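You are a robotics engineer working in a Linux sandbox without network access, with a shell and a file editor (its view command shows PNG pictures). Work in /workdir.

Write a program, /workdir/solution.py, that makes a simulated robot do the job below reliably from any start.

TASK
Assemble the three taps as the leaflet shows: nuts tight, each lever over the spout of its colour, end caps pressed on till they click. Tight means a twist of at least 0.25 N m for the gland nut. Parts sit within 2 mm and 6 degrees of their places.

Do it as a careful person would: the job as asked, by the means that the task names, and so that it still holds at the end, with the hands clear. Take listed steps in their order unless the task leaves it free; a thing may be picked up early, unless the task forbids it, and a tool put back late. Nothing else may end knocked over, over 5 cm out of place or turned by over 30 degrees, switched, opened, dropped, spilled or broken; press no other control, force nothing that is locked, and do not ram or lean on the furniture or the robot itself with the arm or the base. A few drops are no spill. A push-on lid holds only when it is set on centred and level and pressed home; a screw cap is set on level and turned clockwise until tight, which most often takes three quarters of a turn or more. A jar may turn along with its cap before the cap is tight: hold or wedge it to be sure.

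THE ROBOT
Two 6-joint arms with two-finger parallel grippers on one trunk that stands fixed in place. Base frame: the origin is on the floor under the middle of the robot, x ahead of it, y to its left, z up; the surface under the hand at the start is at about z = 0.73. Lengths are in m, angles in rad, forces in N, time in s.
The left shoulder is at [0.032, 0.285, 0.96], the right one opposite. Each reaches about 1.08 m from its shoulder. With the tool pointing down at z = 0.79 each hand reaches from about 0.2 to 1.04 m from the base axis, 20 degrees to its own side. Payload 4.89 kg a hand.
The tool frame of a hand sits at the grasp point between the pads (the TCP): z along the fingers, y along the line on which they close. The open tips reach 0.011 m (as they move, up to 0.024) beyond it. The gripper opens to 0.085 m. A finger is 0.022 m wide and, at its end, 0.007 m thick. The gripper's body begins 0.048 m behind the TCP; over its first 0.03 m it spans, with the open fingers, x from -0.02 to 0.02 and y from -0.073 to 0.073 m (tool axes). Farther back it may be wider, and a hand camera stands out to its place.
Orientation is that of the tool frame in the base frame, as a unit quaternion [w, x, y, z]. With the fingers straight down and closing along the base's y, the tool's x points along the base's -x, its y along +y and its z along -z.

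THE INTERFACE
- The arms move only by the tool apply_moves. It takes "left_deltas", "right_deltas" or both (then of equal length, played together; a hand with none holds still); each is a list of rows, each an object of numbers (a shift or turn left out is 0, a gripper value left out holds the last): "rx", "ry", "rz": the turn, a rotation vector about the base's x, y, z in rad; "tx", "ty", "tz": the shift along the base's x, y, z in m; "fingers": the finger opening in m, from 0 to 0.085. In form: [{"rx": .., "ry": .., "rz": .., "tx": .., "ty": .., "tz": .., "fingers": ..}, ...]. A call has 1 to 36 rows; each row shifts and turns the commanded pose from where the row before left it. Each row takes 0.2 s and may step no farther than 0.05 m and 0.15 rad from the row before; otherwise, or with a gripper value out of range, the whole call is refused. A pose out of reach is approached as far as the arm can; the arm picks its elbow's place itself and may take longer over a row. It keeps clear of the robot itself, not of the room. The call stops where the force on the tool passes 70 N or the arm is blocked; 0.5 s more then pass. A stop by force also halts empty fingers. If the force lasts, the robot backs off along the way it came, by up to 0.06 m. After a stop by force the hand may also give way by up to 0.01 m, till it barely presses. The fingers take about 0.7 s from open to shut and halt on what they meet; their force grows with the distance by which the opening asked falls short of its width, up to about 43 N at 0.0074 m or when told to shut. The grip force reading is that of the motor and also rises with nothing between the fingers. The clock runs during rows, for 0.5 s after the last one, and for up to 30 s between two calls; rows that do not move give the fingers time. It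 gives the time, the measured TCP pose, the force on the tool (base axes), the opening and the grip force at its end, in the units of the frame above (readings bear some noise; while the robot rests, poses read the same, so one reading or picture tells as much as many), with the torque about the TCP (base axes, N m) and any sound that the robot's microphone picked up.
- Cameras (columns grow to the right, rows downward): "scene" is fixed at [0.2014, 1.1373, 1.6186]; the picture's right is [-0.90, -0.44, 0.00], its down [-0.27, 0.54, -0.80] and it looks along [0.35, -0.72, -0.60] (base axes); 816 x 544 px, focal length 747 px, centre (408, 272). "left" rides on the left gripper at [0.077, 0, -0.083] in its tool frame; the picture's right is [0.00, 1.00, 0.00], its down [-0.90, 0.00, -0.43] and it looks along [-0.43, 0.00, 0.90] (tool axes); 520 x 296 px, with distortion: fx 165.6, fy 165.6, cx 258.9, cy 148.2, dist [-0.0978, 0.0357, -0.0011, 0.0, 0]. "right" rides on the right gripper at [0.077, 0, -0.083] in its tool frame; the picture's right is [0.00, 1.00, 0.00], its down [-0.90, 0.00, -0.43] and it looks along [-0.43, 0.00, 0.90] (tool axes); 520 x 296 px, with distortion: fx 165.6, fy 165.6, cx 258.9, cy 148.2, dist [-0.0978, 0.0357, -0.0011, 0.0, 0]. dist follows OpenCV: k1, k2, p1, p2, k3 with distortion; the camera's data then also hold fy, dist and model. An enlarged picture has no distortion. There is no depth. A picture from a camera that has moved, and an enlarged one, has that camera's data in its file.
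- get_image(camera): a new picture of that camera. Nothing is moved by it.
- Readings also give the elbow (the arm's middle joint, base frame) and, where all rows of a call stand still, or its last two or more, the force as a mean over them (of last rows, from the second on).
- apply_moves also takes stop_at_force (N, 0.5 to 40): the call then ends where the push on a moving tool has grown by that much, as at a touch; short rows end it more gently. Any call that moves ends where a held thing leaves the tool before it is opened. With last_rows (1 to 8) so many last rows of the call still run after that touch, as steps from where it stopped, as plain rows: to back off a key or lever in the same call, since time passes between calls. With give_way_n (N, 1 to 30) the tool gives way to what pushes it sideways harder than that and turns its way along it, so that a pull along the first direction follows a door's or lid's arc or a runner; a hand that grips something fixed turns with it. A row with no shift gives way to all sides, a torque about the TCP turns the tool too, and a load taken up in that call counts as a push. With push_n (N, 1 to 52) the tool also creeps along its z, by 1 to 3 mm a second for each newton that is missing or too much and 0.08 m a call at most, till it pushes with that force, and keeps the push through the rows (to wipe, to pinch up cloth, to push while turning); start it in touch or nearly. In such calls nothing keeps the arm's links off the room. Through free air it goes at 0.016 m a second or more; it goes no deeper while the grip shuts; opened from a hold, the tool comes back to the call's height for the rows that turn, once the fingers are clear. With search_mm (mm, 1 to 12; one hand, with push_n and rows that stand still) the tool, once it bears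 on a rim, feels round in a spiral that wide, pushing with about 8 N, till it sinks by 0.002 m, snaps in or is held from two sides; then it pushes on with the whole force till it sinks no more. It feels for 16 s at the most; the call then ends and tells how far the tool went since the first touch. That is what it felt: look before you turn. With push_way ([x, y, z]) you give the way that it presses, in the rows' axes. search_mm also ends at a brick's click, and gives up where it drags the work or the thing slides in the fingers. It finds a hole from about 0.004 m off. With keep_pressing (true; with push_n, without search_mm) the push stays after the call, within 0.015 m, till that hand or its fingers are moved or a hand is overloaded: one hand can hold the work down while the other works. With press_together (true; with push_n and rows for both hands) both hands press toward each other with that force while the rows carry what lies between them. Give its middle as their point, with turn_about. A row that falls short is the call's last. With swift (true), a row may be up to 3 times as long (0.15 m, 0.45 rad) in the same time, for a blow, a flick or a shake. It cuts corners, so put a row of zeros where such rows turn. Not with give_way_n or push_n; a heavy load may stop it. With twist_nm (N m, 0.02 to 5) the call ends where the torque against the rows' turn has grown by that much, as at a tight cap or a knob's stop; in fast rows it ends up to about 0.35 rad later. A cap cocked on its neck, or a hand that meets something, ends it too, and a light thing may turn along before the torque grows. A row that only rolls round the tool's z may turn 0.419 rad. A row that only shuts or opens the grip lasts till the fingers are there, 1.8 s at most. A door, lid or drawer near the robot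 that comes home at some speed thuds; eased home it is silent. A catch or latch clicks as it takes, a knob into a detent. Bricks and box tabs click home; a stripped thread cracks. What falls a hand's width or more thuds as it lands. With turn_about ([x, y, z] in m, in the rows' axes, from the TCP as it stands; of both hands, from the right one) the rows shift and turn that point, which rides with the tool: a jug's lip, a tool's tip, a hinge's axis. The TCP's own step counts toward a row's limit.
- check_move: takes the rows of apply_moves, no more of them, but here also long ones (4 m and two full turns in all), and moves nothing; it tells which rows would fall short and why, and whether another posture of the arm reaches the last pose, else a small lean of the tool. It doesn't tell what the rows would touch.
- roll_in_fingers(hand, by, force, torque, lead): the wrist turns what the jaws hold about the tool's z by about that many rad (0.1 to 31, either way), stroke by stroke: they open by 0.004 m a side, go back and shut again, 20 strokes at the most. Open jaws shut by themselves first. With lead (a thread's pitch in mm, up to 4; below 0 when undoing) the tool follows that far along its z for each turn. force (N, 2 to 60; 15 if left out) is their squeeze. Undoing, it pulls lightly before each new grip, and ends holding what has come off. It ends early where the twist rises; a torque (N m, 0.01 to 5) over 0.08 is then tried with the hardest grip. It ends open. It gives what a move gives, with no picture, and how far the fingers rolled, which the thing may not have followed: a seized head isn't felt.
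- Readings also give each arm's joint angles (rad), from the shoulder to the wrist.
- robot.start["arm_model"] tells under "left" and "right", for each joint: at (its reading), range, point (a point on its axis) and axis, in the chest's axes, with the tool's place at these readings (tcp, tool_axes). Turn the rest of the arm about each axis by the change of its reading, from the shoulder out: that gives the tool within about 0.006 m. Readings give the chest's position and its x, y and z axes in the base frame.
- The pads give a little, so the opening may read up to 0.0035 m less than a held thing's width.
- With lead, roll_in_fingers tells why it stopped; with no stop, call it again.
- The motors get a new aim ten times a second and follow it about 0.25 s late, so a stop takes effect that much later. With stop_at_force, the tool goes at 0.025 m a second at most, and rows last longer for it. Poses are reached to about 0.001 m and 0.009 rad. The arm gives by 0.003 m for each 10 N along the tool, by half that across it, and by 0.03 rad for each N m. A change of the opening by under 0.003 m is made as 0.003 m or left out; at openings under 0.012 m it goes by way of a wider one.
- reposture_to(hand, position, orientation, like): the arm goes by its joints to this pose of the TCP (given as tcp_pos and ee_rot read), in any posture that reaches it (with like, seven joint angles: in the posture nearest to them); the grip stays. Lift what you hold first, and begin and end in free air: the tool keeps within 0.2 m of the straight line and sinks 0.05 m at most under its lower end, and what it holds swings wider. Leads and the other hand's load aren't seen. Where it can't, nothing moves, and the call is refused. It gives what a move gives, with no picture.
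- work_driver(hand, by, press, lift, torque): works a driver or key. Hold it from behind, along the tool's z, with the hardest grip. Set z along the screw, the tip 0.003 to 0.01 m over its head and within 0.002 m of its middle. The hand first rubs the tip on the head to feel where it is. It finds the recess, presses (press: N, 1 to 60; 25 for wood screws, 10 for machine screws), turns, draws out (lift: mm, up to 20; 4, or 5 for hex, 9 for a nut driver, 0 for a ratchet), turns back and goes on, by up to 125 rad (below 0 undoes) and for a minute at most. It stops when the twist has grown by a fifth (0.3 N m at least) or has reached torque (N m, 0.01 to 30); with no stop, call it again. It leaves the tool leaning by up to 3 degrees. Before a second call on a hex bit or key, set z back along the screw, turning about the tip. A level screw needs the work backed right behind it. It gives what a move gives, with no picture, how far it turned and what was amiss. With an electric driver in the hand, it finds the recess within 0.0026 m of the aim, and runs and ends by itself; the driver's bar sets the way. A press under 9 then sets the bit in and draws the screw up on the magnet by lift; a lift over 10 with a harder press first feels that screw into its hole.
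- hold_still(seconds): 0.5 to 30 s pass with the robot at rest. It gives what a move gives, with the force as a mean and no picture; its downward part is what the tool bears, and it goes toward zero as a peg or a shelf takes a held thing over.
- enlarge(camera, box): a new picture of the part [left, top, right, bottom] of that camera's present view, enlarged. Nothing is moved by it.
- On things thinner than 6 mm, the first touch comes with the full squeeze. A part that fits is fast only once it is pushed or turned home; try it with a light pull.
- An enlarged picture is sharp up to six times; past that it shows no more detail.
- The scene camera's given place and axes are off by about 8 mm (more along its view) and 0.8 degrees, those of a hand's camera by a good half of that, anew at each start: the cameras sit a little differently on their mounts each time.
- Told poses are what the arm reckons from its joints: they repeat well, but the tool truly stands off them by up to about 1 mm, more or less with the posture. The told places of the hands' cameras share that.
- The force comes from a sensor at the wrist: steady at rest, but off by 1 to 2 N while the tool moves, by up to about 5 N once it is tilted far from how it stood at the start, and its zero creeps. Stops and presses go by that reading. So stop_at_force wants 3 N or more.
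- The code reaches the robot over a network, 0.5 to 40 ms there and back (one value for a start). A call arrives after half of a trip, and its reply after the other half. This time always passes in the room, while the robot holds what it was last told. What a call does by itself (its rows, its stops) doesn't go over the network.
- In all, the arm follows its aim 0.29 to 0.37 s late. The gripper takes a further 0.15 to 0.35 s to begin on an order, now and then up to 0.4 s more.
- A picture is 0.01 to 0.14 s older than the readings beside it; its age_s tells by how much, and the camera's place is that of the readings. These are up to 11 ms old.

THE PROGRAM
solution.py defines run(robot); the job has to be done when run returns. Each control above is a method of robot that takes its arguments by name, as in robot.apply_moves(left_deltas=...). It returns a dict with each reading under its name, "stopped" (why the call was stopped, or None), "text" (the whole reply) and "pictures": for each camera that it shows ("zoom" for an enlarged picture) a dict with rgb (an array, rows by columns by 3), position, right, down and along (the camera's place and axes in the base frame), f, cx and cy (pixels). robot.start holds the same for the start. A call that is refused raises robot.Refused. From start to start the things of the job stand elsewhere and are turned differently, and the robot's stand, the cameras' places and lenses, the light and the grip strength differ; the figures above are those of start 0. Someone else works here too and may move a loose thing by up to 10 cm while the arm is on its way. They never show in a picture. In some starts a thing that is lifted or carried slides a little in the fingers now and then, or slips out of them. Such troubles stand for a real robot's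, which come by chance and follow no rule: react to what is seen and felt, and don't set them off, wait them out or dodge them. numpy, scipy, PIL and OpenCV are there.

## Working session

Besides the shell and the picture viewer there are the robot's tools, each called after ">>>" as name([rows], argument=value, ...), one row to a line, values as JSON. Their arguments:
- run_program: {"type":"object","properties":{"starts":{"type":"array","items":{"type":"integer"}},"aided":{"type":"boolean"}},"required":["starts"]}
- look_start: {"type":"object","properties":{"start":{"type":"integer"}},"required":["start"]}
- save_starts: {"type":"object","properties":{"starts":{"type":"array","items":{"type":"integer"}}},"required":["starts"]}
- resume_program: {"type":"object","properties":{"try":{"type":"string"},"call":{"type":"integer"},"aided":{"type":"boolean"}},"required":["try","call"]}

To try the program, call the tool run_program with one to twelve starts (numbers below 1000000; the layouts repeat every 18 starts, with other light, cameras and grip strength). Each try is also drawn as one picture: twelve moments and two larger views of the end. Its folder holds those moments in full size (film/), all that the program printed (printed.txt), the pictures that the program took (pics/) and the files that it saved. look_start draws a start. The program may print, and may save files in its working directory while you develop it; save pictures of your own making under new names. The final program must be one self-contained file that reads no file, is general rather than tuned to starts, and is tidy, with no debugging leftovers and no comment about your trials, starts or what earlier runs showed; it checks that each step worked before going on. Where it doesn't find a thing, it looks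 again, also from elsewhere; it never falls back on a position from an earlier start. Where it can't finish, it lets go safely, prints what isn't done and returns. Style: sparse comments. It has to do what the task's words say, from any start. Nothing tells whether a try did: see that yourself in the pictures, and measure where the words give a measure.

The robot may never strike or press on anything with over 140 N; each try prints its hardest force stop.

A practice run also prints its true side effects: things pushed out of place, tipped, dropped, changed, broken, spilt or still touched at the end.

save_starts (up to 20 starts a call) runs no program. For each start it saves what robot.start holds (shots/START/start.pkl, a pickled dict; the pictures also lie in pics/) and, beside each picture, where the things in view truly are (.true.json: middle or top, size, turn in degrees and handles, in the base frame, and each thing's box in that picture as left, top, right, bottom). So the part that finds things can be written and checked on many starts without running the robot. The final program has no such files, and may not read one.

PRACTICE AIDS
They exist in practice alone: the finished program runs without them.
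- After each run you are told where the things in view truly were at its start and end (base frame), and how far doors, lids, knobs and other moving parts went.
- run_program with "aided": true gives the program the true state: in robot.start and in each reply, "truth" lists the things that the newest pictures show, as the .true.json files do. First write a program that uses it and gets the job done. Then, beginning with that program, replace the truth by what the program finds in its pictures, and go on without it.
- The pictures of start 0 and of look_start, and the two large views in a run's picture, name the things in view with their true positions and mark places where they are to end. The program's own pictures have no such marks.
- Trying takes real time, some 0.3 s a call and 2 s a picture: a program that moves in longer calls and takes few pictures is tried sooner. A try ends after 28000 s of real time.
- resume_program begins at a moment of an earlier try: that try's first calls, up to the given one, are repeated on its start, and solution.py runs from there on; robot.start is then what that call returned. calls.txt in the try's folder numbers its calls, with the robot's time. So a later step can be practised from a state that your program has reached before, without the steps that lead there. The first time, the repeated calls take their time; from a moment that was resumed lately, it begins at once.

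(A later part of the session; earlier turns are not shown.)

```bash
cd /workdir && cat src/35_parts.py
```

```text
# ---------------------------------------------------------------- the parts

TABLE, MAT_TOP, RIM_TOP = 0.730, 0.7375, 0.8253
PITCH = 0.095
FLIP = turn([math.pi, 0, 0])
ON_SIDE = turn([0, math.pi / 2, 0])


def leanings(*angles):
    return [np.eye(3)] + [turn(angle * DEG * along(k * 45 * DEG)) for angle in angles for k in range(8)]


def headings(axes, count, span=2 * math.pi):
    return [spin(k * span / count) @ axes for k in range(count)]


class Kind:
    """A sort of part, measured in mm.

    width and waist: where the pads hold it; seat: its foot's height over the rim once it is fitted;
    usual: the agreement of a good fit; face: points that show its colour;
    rests and upsets: the common ways for it to lie, and those after a fall.
    """

    def __init__(self, name, shape, width, waist, seat, usual, face, rests=None, upsets=None):
        self.name, self.shape, self.usual, self.keyed = name, shape, usual, rests is not None
        self.width, self.waist, self.seat, self.face = width * MM, np.array(waist) * MM, seat * MM, np.array(face) * MM
        self.rests = leanings(25) if rests is None else rests
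        self.upsets = [FLIP] + headings(ON_SIDE, 16) if upsets is None else upsets
        self.height = shape.points[:, 2].max()
        self.middle = (shape.points.min(0) + shape.points.max(0)) / 2
        self.size = np.linalg.norm(shape.points - self.middle, axis=1).max()


KINDS = CARTRIDGES, RINGS, NUTS, COLLARS, LEVERS, CAPS = (
    Kind("cartridge", CARTRIDGE, 15.8, (28.5, 50), -27.3, 0.52, [(0, 0, z) for z in range(44, 64, 3)],
         headings(np.eye(3), 4, math.pi) + headings(turn([0, 92 * DEG, 0]) @ spin(60 * DEG), 48), []),
    Kind("sealing ring", RING, 28.5, (0, 7.5), -1.2, 0.74, arc(12, 7.6), upsets=headings(ON_SIDE, 8, math.pi)),
    Kind("gland nut", NUT, 43, (1, 19), -7, 0.8, arc(15, 19.8)),
    Kind("collar", COLLAR, 38, (0, 8), 12.5, 0.7, arc(11.7, 11)),
    Kind("lever", LEVER, 27, (0, 13), 24.7, 0.78, [(x, y, 4) for x in (-5.5, 0, 5.5) for y in range(-45, 10, 5)],
         headings(np.eye(3), 48), headings(ON_SIDE, 48)),
    Kind("end cap", CAP, 19.4, (0, 9), 38.5, 0.9, arc(4, 10.8)))
STACKS = list(itertools.accumulate(KINDS, lambda stack, kind: stack.under(kind.shape, kind.seat), initial=HOUSING))


class Part:
    """A loose part as the views show it."""

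    def __init__(self, kind, T, views):
        self.kind, self.T, self.failures = kind, T, 0
        self.score = agreement(kind.shape, T, views) / kind.usual
        face = colours(views, carry(T, kind.face))
        around = colours(views, self.middle + arc(kind.size / MM + 6, 0) * MM)
        self.tint = tint(np.median(face, 0))
        self.shade = np.median(face.max(1)) / np.median(around.max(1))
        self.mottle = np.percentile(np.abs(tint(face) - self.tint).sum(1), 60)
        self.warmth = max(np.percentile(warmth(face), [20, 80]), key=abs)

    @property
    def middle(self):
        return carry(self.T, self.kind.middle)

    @property
    def tilt(self):
        return between(self.T[:3, 2], UP)

    @property
    def colour(self):
        return "orange" if self.warmth > 0.19 else "blue" if self.warmth < -0.12 else "white"

    def looks_right(self):
        red, green, blue = self.tint
        brass, greenish = red - blue > 0.1 and green - blue > 0.06, green - max(red, blue) > 0.06
        if self.kind is LEVERS:
            return self.mottle < 0.15 and not greenish
        if self.kind in (CARTRIDGES, NUTS):
            return brass
        return not brass and not greenish and (self.kind is not RINGS or self.shade < 0.8)

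    def core(self):
        ends = [[0, 0, 0.007], [0, -0.045, 0.007]] if self.kind is LEVERS else [[0, 0, 0], [0, 0, self.kind.height]]
        return carry(self.T, np.linspace(*ends, 8))

    def overlaps(self, other):
        gaps = np.linalg.norm(self.core()[:, None, :2] - other.core()[:, :2], axis=2)
        return gaps.min() < 0.35 * (self.kind.width + other.kind.width)


def colours(views, points):
    return np.vstack([view.sample(view.pixel(points)[None])[0] for view in views]) + 2


def tint(colour):
    """The shares of red, green and blue."""
    return colour / colour.sum(-1, keepdims=True)


def warmth(colour):
    return tint(colour) @ [1, 0, -1]


# ---------------------------------------------------------------- searching from above

STEP = 1.4 * MM


def stencil(shape, T):
    """The shape's edges from above, in layers: the height and the kernel of each."""
    points, ways = shape.edges(T, 0.35 * UP)
    flat = np.linalg.norm(ways[:, :2], axis=1) > 0.7
    points, ways = points[flat], ways[flat]
    weights = doubled(ways[:, 1::-1] * [1, -1] / np.linalg.norm(ways[:, :2], axis=1)[:, None]) / len(points)
    layer = (points[:, 2].max() - points[:, 2]) // (0.016 if np.ptp(points[:, 2]) > 0.04 else 1)
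    half = math.ceil(np.abs(points[:, :2]).max() / STEP) + 1
    layers = []
    for inside in (layer == k for k in set(layer)):
        kernel = np.zeros((2 * half + 1,) * 2, np.complex64)
        np.add.at(kernel, tuple(np.rint(points[inside, 1::-1].T / STEP).astype(int) + half), weights[inside])
        layers.append((points[inside, 2].mean(), np.dstack([kernel.real, -kernel.imag])))
    return T, layers


@functools.cache
def stencils(kind, upset):
    poses = [pose(-axes @ kind.middle * [1, 1, 0] - (kind.shape.points @ axes[2]).min() * UP, axes)
             for axes in kind.rests + kind.upsets * upset]
    return [stencil(kind.shape, T) for T in poses]


class Plan:
    """A view redrawn as if from straight above."""

    def __init__(self, view):
        self.view, self.fields = view, {}
        corners = view.on_level(view.size * np.array([[0, 0], [1, 0], [0, 1], [1, 1]]), MAT_TOP)[:, :2]
        middle = view.on_level(view.size / 2, MAT_TOP)[:2]
        corners = np.clip(corners, middle - 0.3, middle + 0.3)
        self.grid = np.dstack(np.meshgrid(*(np.arange(a, b, STEP) for a, b in zip(corners.min(0), corners.max(0)))))

    def image(self, z):
        uv = self.view.pixel(np.dstack([self.grid, np.full(self.grid.shape[:2], z)]))
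        return self.view.sample(uv), self.view.shows(uv)

    def field(self, z):
        level = round(z / 0.004)
        if level not in self.fields:
            image, valid = self.image(level * 0.004)
            field = edge_field(image, valid) * valid
            self.fields[level] = np.dstack([field.real, field.imag])
        return self.fields[level]

    def green(self):
        """The points that the mat covers."""
        image, valid = self.image(MAT_TOP)
        red, green, blue = tint(cv2.blur(image, (3, 3)) + 4).transpose(2, 0, 1)
        mask = (valid & (green - np.maximum(red, blue) > 0.045)).astype(np.uint8)
        mask = cv2.morphologyEx(mask, cv2.MORPH_OPEN, np.ones((13, 13)))
        _, labels, stats, _ = cv2.connectedComponentsWithStats(mask)
        return self.grid[(mask > 0) & (stats[labels, cv2.CC_STAT_AREA] > 0.15 * mask.sum())]

    def peaks(self, patterns, floor, count):
        """The likeliest poses of a shape that lies on the floor as one of the stencils shows it."""
        best, which = np.full(self.grid.shape[:2], -1, np.float32), np.zeros(self.grid.shape[:2], int)
        for index, (_, layers) in enumerate(patterns):
            heat = 0
            for height, kernel in layers:
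                padded = cv2.copyMakeBorder(self.field(floor + height), *[len(kernel) // 2] * 4, cv2.BORDER_CONSTANT)
                heat = heat + cv2.matchTemplate(padded, kernel, cv2.TM_CCORR)
            which[heat > best] = index
            best = np.maximum(best, heat)
        found = []
        while len(found) < count and best.max() > 0.17:
            at = np.unravel_index(best.argmax(), best.shape)
            found.append(shifted(patterns[which[at]][0], np.r_[self.grid[at], floor]))
            cv2.circle(best, (int(at[1]), int(at[0])), round(0.016 / STEP), -1, -1)
        return found


class Mat:
    """The mat's rectangle; its x axis runs across it, away from the robot."""

    def __init__(self, points):
        centre, _, angle = cv2.minAreaRect(points.astype(np.float32))
        self.T = pose([*centre, MAT_TOP], spin(wrapped(angle * DEG, math.pi / 2)))
        self.half = np.abs((points - centre) @ self.T[:2, :2]).max(0)

    def local(self, points):
        return (points[..., :2] - self.T[:2, 3]) @ self.T[:2, :2]

    def beyond(self, points):
        """How far the points lie outside the mat."""
        return (np.abs(self.local(points)) - self.half).max(-1)

    def floor(self, points):
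        return np.where(self.beyond(points) < 0.002, MAT_TOP, TABLE)

    def rests(self, kind, T):
        """The poses like T in which a part can lie there: level, or sloping off an edge."""
        middle = carry(T, kind.middle)
        if abs(T[2, 2]) > 0.5:
            T = turned(T, aligning(T[:3, 2], UP * np.sign(T[2, 2])), middle)
        low = carry(T, kind.shape.points)[:, 2].min()
        poses = [shifted(T, (self.floor(middle) - low) * UP)]
        local = self.local(middle)
        for axis in (0, 1):
            if -0.008 < abs(local[axis]) - self.half[axis] < kind.size + 0.004 and not (kind is CARTRIDGES and T[2, 2] > 0.5):
                hinge = np.cross(UP, self.T[:3, axis] * np.sign(local[axis]))
                for slope in (9, 16, 23, 30):
                    sloping = turned(T, turn(hinge * slope * DEG), middle)
                    poses.append(shifted(sloping, (TABLE - carry(sloping, kind.shape.points)[:, 2].min()) * UP))
        return poses


def turnings(kind, T):
    """The pose, and those that look much like it from above."""
    if kind is CARTRIDGES:
        return [T @ pose(axes=axes) for axes in headings(np.eye(3), 12, math.pi)]
    if abs(T[2, 2]) < 0.5 and kind is not LEVERS:
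        return [T, turned(T, spin(math.pi), carry(T, kind.middle))]
    return [T]


def spot(view, mat, vacant, fallen):
    """The parts that the view may show, at places that `vacant` allows."""
    plan, parts = Plan(view), []
    for kind in KINDS:
        for peak in plan.peaks(stencils(kind, kind in fallen), MAT_TOP - 0.002, 7):
            if vacant(carry(peak, kind.middle)) and Part(kind, peak, [view]).looks_right():
                guesses = [rest for T in turnings(kind, peak) for rest in mat.rests(kind, T)]
                play = [0.01, 0.01, 0.002, 0.02, 0.02, 0.1] if peak[2, 2] > 0.5 else [0.004] * 3 + [0.05] * 3
                parts.append(Part(kind, locate(kind.shape, guesses, [view], 5 * MM, play, 2)[0], [view]))
    return [part for part in parts if part.score > 0.6 and part.looks_right()]


def measure(part, views, mat):
    """The part as these close views show it, or None if they do not."""
    kind = part.kind
    guesses = [rest for T in turnings(kind, part.T) for rest in mat.rests(kind, T)]
    if kind is not CARTRIDGES:
        guesses += [turned(guesses[0], axes, part.middle) for axes in leanings(15)[1:]]
    T, _ = locate(kind.shape, guesses, views, 0.014, [0.02, 0.02, 0.003, 0.15, 0.15, 0.2], 6)
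    if abs(T[2, 2]) > math.cos(4 * DEG):
        level = turned(T, aligning(T[:3, 2], UP * np.sign(T[2, 2])), carry(T, kind.middle))
        T = refine(kind.shape, level, views, [0.02, 0.02, 0.003, 1e-4, 1e-4, 0.2], level)
    seen = Part(kind, T, views)
    agreed = min(agreement(kind.shape, T, [view]) for view in views) > 0.45 * kind.usual
    return seen if agreed and seen.score > 0.65 and seen.looks_right() else None


def centred(kind, T):
    """A part's pose in the tool's axes, once the pads have drawn it square between them."""
    waist = carry(T, kind.waist.mean() * UP)
    T = turned(T, aligning(T[:3, 2], T[:3, 2] * [1, 0, 1]), waist)
    if kind is LEVERS:
        T = turned(T, aligning(T[:3, 0], T[:3, 0] * [0, 1, 0]), waist)
    return shifted(T, [0, -waist[1], 0])


def measure_held(kind, held, tool, view):
    """The held part's pose in the tool's axes and its agreement; it may have slid or swung since."""
    play = [0.01, 0.01, 0.0008, 0.02, 0.02, 0.05]
    T, score = locate(kind.shape, [tool @ held], [view], 0.008, play)
    waist = carry(held, kind.waist.mean() * UP)
    others = [tool @ shifted(turned(held, turn([0, swing * DEG, 0]), waist), slip * MM * UP)
              for swing in (0, 5, -5, 10, -10, 17, -17, 26, -26) for slip in (0, 2.5, -2.5, 5, 8)]
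    other, other_score = locate(kind.shape, others[1:], [view], 0.012, play, 6)
    if other_score > score + 0.04:
        T, score = other, other_score
    return inverse(tool) @ T, score


def rough_mat(picture):
    """The mat as the scene camera shows it."""
    plan = Plan(View(picture, np.zeros(6)))
    plan.grid = np.dstack(np.meshgrid(np.arange(0.3, 1.25, STEP), np.arange(-0.95, 0.95, STEP)))
    return Mat(plan.green())
```

```bash
cd /workdir && cat src/40_arm.py src/50_bench.py
```

```text
# ---------------------------------------------------------------- one arm with its camera

class Arm:
    def __init__(self, robot, readings, side):
        self.robot, self.readings, self.side = robot, readings, side
        model = robot.start["arm_model"][side]
        chest = pose(readings["chest position"], np.array(readings["chest axes"]).T)
        self.used = [i for i, axis in enumerate(model["axis"]) if any(axis)]
        self.zero = np.array(model["at"])[self.used]
        self.limits = np.array(model["range"])[self.used] + [0.08, -0.08]
        self.limits[2, 0] += 0.15
        self.hinges = carry(chest, model["point"])[self.used]
        self.hinge_axes = np.array(model["axis"])[self.used] @ chest[:3, :3].T
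        self.zero_tool = chest @ pose(model["tcp"], Rotation.from_matrix(np.array(model["tool_axes"]).T).as_matrix())
        self.base = self.hinges[0]
        picture = robot.start["pictures"][side]
        self.lens = picture
        self.camera = inverse(self.tool) @ camera_pose(picture)
        self.mount = np.zeros(6)
        self.sounds = []
        self.load = None
        self.calibrated = False

    def reading(self, name):
        return np.array(self.readings[f"{self.side}_{name}"])

    @property
    def tool(self):
        w, x, y, z = self.reading("ee_rot")
        return pose(self.reading("tcp_pos"), Rotation.from_quat([x, y, z, w]).as_matrix())

    @property
    def opening(self):
        return float(self.reading("opening"))

    @property
    def joints(self):
        return self.reading("joint angles")[self.used]

    def forward(self, joints):
        """The tool's pose at these joint angles, and its Jacobian."""
        T, hinges, axes = np.eye(4), [], []
        for hinge, axis, angle in zip(self.hinges, self.hinge_axes, joints - self.zero):
            hinges.append(carry(T, hinge))
            axes.append(T[:3, :3] @ axis)
            T = T @ turned(np.eye(4), turn(axis * angle), hinge)
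        T = T @ self.zero_tool
        return T, np.c_[np.cross(axes, T[:3, 3] - np.array(hinges)), axes].T

    def solve(self, goal):
        """The joint angles for this pose, or None where it is out of easy reach."""
        joints = self.zero.copy()
        joints[0] += self.hinge_axes[0, 2] * (heading(goal[:3, 3] - self.base)
                                              - heading(self.zero_tool[:3, 3] - self.base))
        joints[5] += turn_vector(inverse(self.forward(joints)[0]) @ goal)[2] * self.roll_sign
        for _ in range(25):
            T, jacobian = self.forward(joints)
            error = np.r_[goal[:3, 3] - T[:3, 3], turn_vector(goal[:3, :3] @ T[:3, :3].T)]
            if np.abs(error).max() < 1e-4:
                joints[5] = wrapped(joints[5])
                inside = ((joints > self.limits[:, 0]) & (joints < self.limits[:, 1])).all()
                return joints if inside and 0.4 < joints[4] < 2.75 else None
            step = np.linalg.solve(jacobian.T @ jacobian + 1e-5 * np.eye(6), jacobian.T @ error)
            joints += step / max(1, np.abs(step).max() / 0.5)
            joints[2] = max(joints[2], 0.1)
        return None

    @property
    def roll_sign(self):
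        return np.sign(self.hinge_axes[5] @ self.zero_tool[:3, 2])

    def reaches(self, *goals):
        return all(self.solve(goal) is not None for goal in goals)

    def within_reach(self, T):
        """The pose, drawn toward the arm's base until the arm gets there."""
        inward = along(heading(self.base - T[:3, 3]))
        nearer = (shifted(T, back * inward) for back in np.r_[0:0.04:0.004, 0.04:0.4:0.015])
        return next((T for T in nearer if self.reaches(T)), T)

    def outward(self, point):
        return heading(point - self.base)

    def call(self, control, **arguments):
        reply = getattr(self.robot, control)(**arguments)
        self.readings.update(reply)
        self.sounds += re.findall(r"^heard: (.*)", reply["text"], re.MULTILINE)
        return reply

    def rows(self, rows, **options):
        """Plays the rows; tells why they were stopped, if they were."""
        for first in range(0, len(rows), 36):
            stopped = self.call("apply_moves", **{f"{self.side}_deltas": rows[first:first + 36]}, **options)["stopped"]
            if stopped:
                return stopped
        return None

    def course(self, goals, stride):
        """For each goal, the poses on a straight line to it, turning the way that the wrist allows."""
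        legs, T, joints = [], self.tool, self.joints
        for goal in goals:
            ahead = self.solve(goal)
            way = goal[:3, 3] - T[:3, 3]
            relative = T[:3, :3].T @ goal[:3, :3]
            swing = aligning(UP, relative[:, 2])
            roll = turn_vector(swing.T @ relative)[2]
            if ahead is not None:
                by_joint = (ahead[5] - joints[5]) * self.roll_sign
                roll += 2 * math.pi * round((by_joint - roll) / (2 * math.pi))
                joints = ahead
            swing = turn_vector(swing)
            count = math.ceil(max(np.linalg.norm(way) / stride, math.hypot(roll, *swing) / 0.14, 1))
            legs.append([pose(T[:3, 3] + way * share, T[:3, :3] @ turn(swing * share) @ spin(roll * share))
                         for share in np.arange(count + 1) / count])
            T = goal
        return legs

    def go(self, *goals, stride=0.04, fingers=None, **options):
        """Moves through the goals, with a short halt at each corner."""
        legs = [[row(b[:3, 3] - a[:3, 3], turn_vector(b @ inverse(a))) for a, b in itertools.pairwise(leg)] + [row()]
                for leg in self.course(goals, stride)]
        if fingers is not None:
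            legs[len(legs) // 2][0]["fingers"] = fingers
        return self.rows(sum(legs, [])[:-1], **options)

    def touch(self, way, force=5.0):
        """Feels its way that far; tells whether something stopped it."""
        return bool(self.go(shifted(self.tool, way), stride=0.003, stop_at_force=force))

    def push(self, force, **options):
        self.rows([row()] * 5, push_n=force, push_way=[0, 0, -1], **options)

    def settle(self, goal, point):
        """Goes to the goal and trims what is left of the error at `point`, given in the tool's axes."""
        self.go(goal)
        for _ in range(3):
            error = carry(goal, point) - carry(self.tool, point)
            if np.linalg.norm(error[:2]) < 0.35 * MM:
                break
            self.rows([row(error + 2 * MM * UP), row(-2 * MM * UP)])

    def grip(self, opening):
        self.rows([{"fingers": float(np.clip(opening, 0, 0.085))}])
        return self.opening

    def holds(self):
        return bool(self.load) and -0.005 < self.opening - self.load.kind.width < 0.003 and self.reading("gripper_force") > 2

    def box(self, tool, points):
        """The part of the camera's picture that holds these points, were the tool there."""
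        x, y, z = carry(inverse(tool @ self.camera @ pose(self.mount[:3], turn(self.mount[3:]))), points).T
        x, y = x / np.maximum(z, 1e-3), y / np.maximum(z, 1e-3)
        k1, k2 = self.lens["dist"][:2]
        squared = np.minimum(x * x + y * y, 3)
        bend = self.lens["f"] * (1 + k1 * squared + k2 * squared ** 2)
        u, v = self.lens["cx"] + bend * x, self.lens["cy"] + bend * y
        return np.array([u.min(), v.min(), u.max(), v.max()])

    def sees(self, tool, point, radius):
        """Whether the point and its surroundings lie in the clear part of the picture, were the tool there."""
        camera = tool @ self.camera
        ray = point - camera[:3, 3]
        box = self.box(tool, point + radius * np.r_[camera[:3, :2].T, -camera[:3, :2].T])
        height, width = self.lens["rgb"].shape[:2]
        framed = box[0] > 0.15 * width and box[1] > 0 and box[2] < 0.85 * width and box[3] < 0.68 * height
        return framed and between(ray, -UP) < 55 * DEG

    def look(self, point, radius):
        """An enlarged picture of what lies within `radius` of the point."""
        camera = self.tool @ self.camera
        box = self.box(self.tool, point + radius * np.r_[camera[:3, :2].T, -camera[:3, :2].T])
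        size = np.array(self.lens["rgb"].shape[1::-1])
        half = np.minimum(size / 2, size * max((box[2:] - box[:2]) / size / 2))
        middle = np.clip((box[:2] + box[2:]) / 2, half, size - half)
        box = np.rint(np.r_[middle - half, middle + half]).astype(int).tolist()
        view = View(self.robot.enlarge(camera=self.side, box=box)["pictures"]["zoom"], self.mount)
        view.hiders += self.hiders(self.tool)
        return view

    def hiders(self, tool):
        held = [(self.load.kind.shape, tool @ self.load.T)] if self.load else []
        return [(fingers(self.opening), tool)] + held

    def bulk(self, opening):
        """Boxes round the hand and what it holds."""
        if not self.load:
            return hand(opening)
        points = carry(self.load.T, self.load.kind.shape.points)
        return np.r_[hand(opening), [np.c_[points.min(0), points.max(0)]]]

    def eye(self, tool):
        return (tool @ self.camera)[:3, 3]


def tip_reach(opening):
    """How far the fingertips reach beyond the TCP."""
    return np.interp(opening / MM, [0, 18, 30, 44, 60, 85], [24, 24.2, 23.5, 21.6, 18.6, 11]) * MM


def fingers(opening):
    inner, tip = opening / MM / 2 + 0.5, tip_reach(opening) / MM
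    return Shape(blocks=[(-12, 12, *sorted((side * inner, side * (inner + 14))), tip - 70, tip + 0.5) for side in SIGNS])


def hand(opening):
    """Boxes, in the tool's axes, that hold the fingers, the gripper, its camera and the wrist."""
    half = opening / MM / 2
    tiers = [(11, half + 8, 24), (12, half + 15, 6), (14, half + 24, -12), (20, 73, -35), (48, 48, -75), (68, 68, -170)]
    boxes = [(-x, x, -y, y, -320, z) for x, y, z in tiers] + [(0, 100, -25, 25, -135, -62)]
    return np.reshape(boxes, (-1, 3, 2)) * MM


def row(shift=(0, 0, 0), rotation=(0, 0, 0)):
    return dict(zip(("tx", "ty", "tz", "rx", "ry", "rz"), map(float, (*shift, *rotation))))



# ---------------------------------------------------------------- what is known of the bench

def sheet(xs, ys, z):
    return np.array([(x, y, z) for x in xs for y in ys])


BAR = Shape(blocks=[(-165, 165, -76, 44, -88, -79), (-162, 162, -22, 22, -88, -20)]
            + [(x - 10, x + 10, -66, 0, -70, -28) for x in (-95, 0, 95)])
BAR_TOPS = np.vstack([sheet(*(np.linspace(*span, 2 + int(np.ptp(span) / 0.01)) for span in block[:2]), block[2, 1])
                      for block in BAR.blocks])
BAND = sheet((-0.003, 0, 0.003), (-0.031, -0.034, -0.037), -0.040)
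LEAFLET_WIDTH, LEAFLET_GAP, LEAFLET_SLOPE = 0.44, 0.026, 63 * DEG


class Room:
    """The free space among the things on the bench."""

    def __init__(self, bench, but=None):
        self.mat = bench.mat
        clouds = [bench.leaflet()] + [carry(p.T, p.kind.shape.points[::3]) for p in bench.parts if p is not but]
        if bench.taps:
            clouds.append(carry(bench.bar, BAR_TOPS))
            clouds += [carry(tap, STACKS[stage].points[::3]) for tap, stage in zip(bench.taps, bench.stages)]
        self.cloud = np.vstack(clouds)

    def around(self, tool, boxes):
        """The least distance from the boxes to any thing."""
        points = carry(inverse(tool), self.cloud)
        points = points[np.abs(points[:, :2]).max(1) < 0.16, None]
        gaps = np.maximum(np.maximum(boxes[..., 0] - points, points - boxes[..., 1]), 0)
        return math.sqrt((gaps ** 2).sum(2).min(initial=0.06 ** 2))

    def under(self, tool, boxes):
        """The least height of the boxes over the mat or the table."""
        corners = carry(tool, [corner for box in boxes for corner in itertools.product(*box)])
        return (corners[:, 2] - self.mat.floor(corners)).min()

    def clearance(self, tool, boxes):
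        return min(self.around(tool, boxes), self.under(tool, boxes))


class Bench:
    def __init__(self, mat):
        self.mat, self.parts, self.fallen = mat, [], set()
        self.leaflet_span = (-0.7, 0.7)
        self.taps, self.stages, self.colours = [], [0, 0, 0], []

    @property
    def bar(self):
        return pose(np.mean([tap[:3, 3] for tap in self.taps], 0),
                    spin(heading(self.taps[2][:3, 3] - self.taps[0][:3, 3])))

    def set_taps(self, places):
        axes = spin(heading(places[2] - places[0]))
        self.taps = [pose(place, axes) for place in places]

    def leaflet(self):
        rise = np.array([math.cos(LEAFLET_SLOPE), 0, math.sin(LEAFLET_SLOPE)])
        foot = sheet([self.mat.half[0] + LEAFLET_GAP], np.arange(*self.leaflet_span, 0.015), TABLE - MAT_TOP)
        return carry(self.mat.T, np.vstack([foot + length * rise for length in np.arange(0, 0.33, 0.015)]))

    def survey_floor(self, views):
        """Measures the mat, and where the leaflet's foot runs behind it."""
        plans = [Plan(view) for view in views]
        self.mat = Mat(np.vstack([plan.green() for plan in plans]))
        bins = np.arange(-0.8, 0.8, 0.01)
        edge = np.zeros(len(bins) + 1)
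        for plan in plans:
            local = self.mat.local(plan.grid)
            strip = np.abs(local[..., 0] - self.mat.half[0] - 0.055) < 0.038
            strength = cv2.blur(plan.field(TABLE)[..., 0], (1, 9))
            np.maximum.at(edge, np.digitize(local[strip][:, 1], bins), strength[strip])
        width = round(LEAFLET_WIDTH / 0.01)
        first = bins[np.convolve(edge[1:], np.ones(width), "valid").argmax()]
        self.leaflet_span = (first - 0.01, first + LEAFLET_WIDTH + 0.02)

    def vacant(self, point):
        """Whether a loose part could lie there."""
        x, y = self.mat.local(point)
        if x > self.mat.half[0] + LEAFLET_GAP + 0.01 and self.leaflet_span[0] < y < self.leaflet_span[1]:
            return False
        return not any(apart(point, tap[:3, 3]) < 0.036 for tap in self.taps)

    def note_parts(self, views):
        """Replaces the parts in the views' field by those that the views show now."""
        def covered(part):
            return any(view.shows(view.pixel(part.core()), 45).all() for view in views)

        found = [part for view in views for part in spot(view, self.mat, self.vacant, self.fallen)]
        candidates = found + [part for part in self.parts if not covered(part)]
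        self.parts = []
        for part in sorted(candidates, key=lambda part: -part.score):
            if not any(part.overlaps(other) for other in self.parts):
                self.parts.append(part)

    def loose(self, kind):
        """The parts of this kind, as many as are still needed, that were seen best."""
        needed = sum(stage <= KINDS.index(kind) for stage in self.stages)
        return sorted((part for part in self.parts if part.kind is kind), key=lambda part: -part.score)[:needed]

    def find_bar(self, views):
        """Looks for three taps in a row; the coloured bands tell on which side the spouts are."""
        sightings = {stage: [] for stage in self.stages}
        for stage, seen in sightings.items():
            stack = STACKS[stage]
            patterns = [stencil(stack, pose(axes=axes)) for axes in headings(np.eye(3), 24 if stage > 4 else 8)]
            for view in views:
                for peak in Plan(view).peaks(patterns, RIM_TOP, 4):
                    T, score = locate(stack, [peak], [view], 4 * MM, [0.01, 0.01, 0.001, 0.001, 0.001, 0.1])
                    if score > 0.3:
                        seen.append((T[:3, 3], score))
        rows = []
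        for (a, a_score), (c, c_score) in itertools.product(*(sightings[stage] for stage in self.stages[::2])):
            if abs(apart(a, c) - 2 * PITCH) < 0.015:
                rows += [(a_score + b_score + c_score, np.array([a, b, c]))
                         for b, b_score in sightings[self.stages[1]] if apart(b, (a + c) / 2) < 0.012]
        if not rows:
            return False
        best = max(score for score, _ in rows)
        rows = [(self.bands(places, views), score, places) for score, places in rows if score > best - 0.3]
        bands, _, places = max(rows, key=lambda row: np.ptp(row[0]) + row[1])
        if np.diff(np.sort(bands)).min() < 0.08:
            return False
        self.set_taps(places)
        self.colours = [("blue", "white", "orange")[rank] for rank in bands.argsort().argsort()]
        return True

    def bands(self, places, views):
        """How warm in colour the band on each spout is."""
        axes, values = spin(heading(places[2] - places[0])), []
        for place, stage in zip(places, self.stages):
            tap = pose(place, axes)
            points, seen = carry(tap, BAND), []
            for view in views:
                if (view.shows(view.pixel(points)) & unhidden(points, view.eye, [(STACKS[stage], tap)])).all():
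                    seen.append(np.median(warmth(colours([view], points))))
            values.append(np.median(seen or [0]))
        return np.array(values)


# ---------------------------------------------------------------- grasps and places

Grasp = namedtuple("Grasp", "tool opening pitch cost")
Load = namedtuple("Load", "kind T")


def pad_cover(kind, T, tool):
    """How long a stretch of the part's waist lies between the pads."""
    heights = np.arange(*kind.waist, 0.25 * MM)
    x, _, z = carry(inverse(tool) @ T, heights[:, None] * UP).T
    return 0.25 * MM * np.sum((np.abs(x) < 0.0105) & (z < tip_reach(kind.width)))


def grasp_pose(part, axes, pitch, offset, mat):
    """The tool as deep over the part's waist as the floor and the part's shoulder allow."""
    kind = part.kind
    half = np.ptp(kind.waist) / 2
    cos, sin = abs(math.cos(pitch)), abs(math.sin(pitch))
    depth = (half - 1.7 * MM) * cos + 0.008 * sin
    if kind is CARTRIDGES:
        depth = min(depth, (half - 0.011 * sin) / max(cos, 0.1))
    tips = pose(carry(part.T, kind.waist.mean() * UP) + axes @ [offset, 0, depth], axes)
    if pitch or part.tilt < 3 * DEG:
        ys = np.array([0, 0.007, 0.014]) + kind.width / 2
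        corners = carry(tips, sheet(np.linspace(-0.011, 0.011, 9), np.r_[ys, -ys], 0))
        lack = (mat.floor(corners) + 1.3 * MM - corners[:, 2]).max()
        tips = tips @ pose(max(lack, 0) / axes[2, 2] * UP)
    return tips @ pose(-tip_reach(kind.width) * UP)


def grasps(arm, part, bench, square=False):
    """Ways for the arm to take the part, the best first; `square` ones come along the part's axis."""
    kind, axis = part.kind, part.T[:3, 2]
    if kind is LEVERS:
        closings = [side * part.T[:3, 0] for side in SIGNS]
    elif abs(axis[2]) > math.cos(3 * DEG):
        closings = [np.cross(axis, along(angle)) for angle in np.radians(np.arange(0, 360, 15))]
    else:
        closings = [side * np.cross(axis, UP) for side in SIGNS]
    pitches = [0] if square else np.radians(np.arange(-180, 180, 9))
    room, options = Room(bench, part), []
    for closing, pitch in itertools.product(closings, pitches):
        axes = frame(closing, -axis) @ turn([0, pitch, 0])
        if between(axes[:, 2], -UP) > 56 * DEG:
            continue
        for offset in (0, -0.005, 0.005) if bench.mat.beyond(part.middle) > -0.015 else (0,):
            tool = grasp_pose(part, axes, pitch, offset, bench.mat)
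            cover = pad_cover(kind, part.T, tool)
            if cover > 3.2 * MM:
                off_facing = abs(wrapped(facing_of(tool) - arm.outward(part.middle)))
                cost = abs(pitch) + 0.1 * off_facing + 20 * abs(offset) + 150 * max(0, 5.5 * MM - cover)
                options.append((cost, tool, pitch))
    ranked = []
    for cost, tool, pitch in options:
        for play in (0.013, 0.007):
            boxes = hand(kind.width + play)
            gap = room.around(tool, boxes)
            if gap > 0.001 and room.under(tool, boxes[3:]) > 0.008:
                hidden = BAR.hides(carry(inverse(bench.bar), [part.middle]), carry(inverse(bench.bar), arm.eye(tool)))[0]
                cost += 50 * max(0, 0.008 - gap) + 50 * (0.013 - play) + 0.5 * hidden
                ranked.append(Grasp(tool, kind.width + play, pitch, cost))
                break
    for grasp in sorted(ranked, key=lambda grasp: grasp.cost):
        if arm.reaches(grasp.tool, above(grasp, part)):
            yield grasp


def above(grasp, part):
    """The pose on the way in at which the fingertips are still clear of the part."""
    nearest = carry(inverse(grasp.tool) @ part.T, part.kind.shape.points)[:, 2].min()
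    return grasp.tool @ pose((nearest - 0.024 - 0.022) * UP)


def entry(kind):
    """The height over the rim from which the part's foot is lowered by feel."""
    return 0.005 if kind is CARTRIDGES else 0.050


def fittings(arm, load, tap):
    """Poses of the tool that hold the part at the entry to the tap, the handiest first."""
    count = {LEVERS: 1, CARTRIDGES: 2}.get(load.kind, 12)
    tools = [tap @ pose(entry(load.kind) * UP, axes) @ inverse(load.T) for axes in headings(np.eye(3), count)]
    tools.sort(key=lambda tool: abs(wrapped(facing_of(tool) - arm.outward(tap[:3, 3]))))
    return (tool for tool in tools if arm.reaches(tool))


def free_spots(bench, worker, part):
    """Places on the mat with room round them that the worker gets at with ease, the best first."""
    mat, cloud = bench.mat, Room(bench, part).cloud
    spots = carry(mat.T, sheet(*(np.arange(0.05 - half, half - 0.045, 0.02) for half in mat.half), 0))
    room = KDTree(cloud[:, :2]).query(spots[:, :2])[0] - part.kind.size
    distance = np.linalg.norm((spots - worker.base)[:, :2], axis=1)
    cost = np.linalg.norm(spots - part.middle, axis=1) + 6 * np.maximum(0.08 - room, 0) + np.maximum(distance - 0.72, 0)
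    usable = (room > 0.025) & (distance > 0.42) & (distance < 0.84)
    return spots[usable][cost[usable].argsort()]


def placings(arm, load, spot, bench, worker, upright):
    """Poses of the tool that set the part down there: upright, or on its side with its top toward the worker."""
    kind, room = load.kind, Room(bench)
    outward = worker.outward(spot)
    if upright:
        turns = [frame(along(arm.outward(spot) + angle * DEG), UP)
                 for angle in (90, -90, 60, 120, -60, -120, 30, 150, -30, -150, 0, 180)]
    else:
        turns = [frame(side * along(outward + angle + math.pi / 2), -along(outward + angle))
                 for angle in (0, 0.5, -0.5) for side in SIGNS]
    tools = []
    for axes in turns:
        axes = axes @ frame(load.T[1, :3], UP).T
        T = pose(spot - axes @ kind.middle * [1, 1, 0] - (kind.shape.points @ axes[2]).min() * UP, axes)
        tools.append(T @ inverse(load.T))
    boxes = hand(kind.width + 0.013)
    for tool in sorted(tools, key=lambda tool: abs(wrapped(facing_of(tool) - arm.outward(spot)))):
        fits = room.around(tool, boxes) > 0.01 and room.under(tool, boxes[3:]) > 0.008
        if fits and between(tool[:3, 2], -UP) < 60 * DEG and arm.reaches(tool, shifted(tool, 0.03 * UP)):
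            yield tool
```

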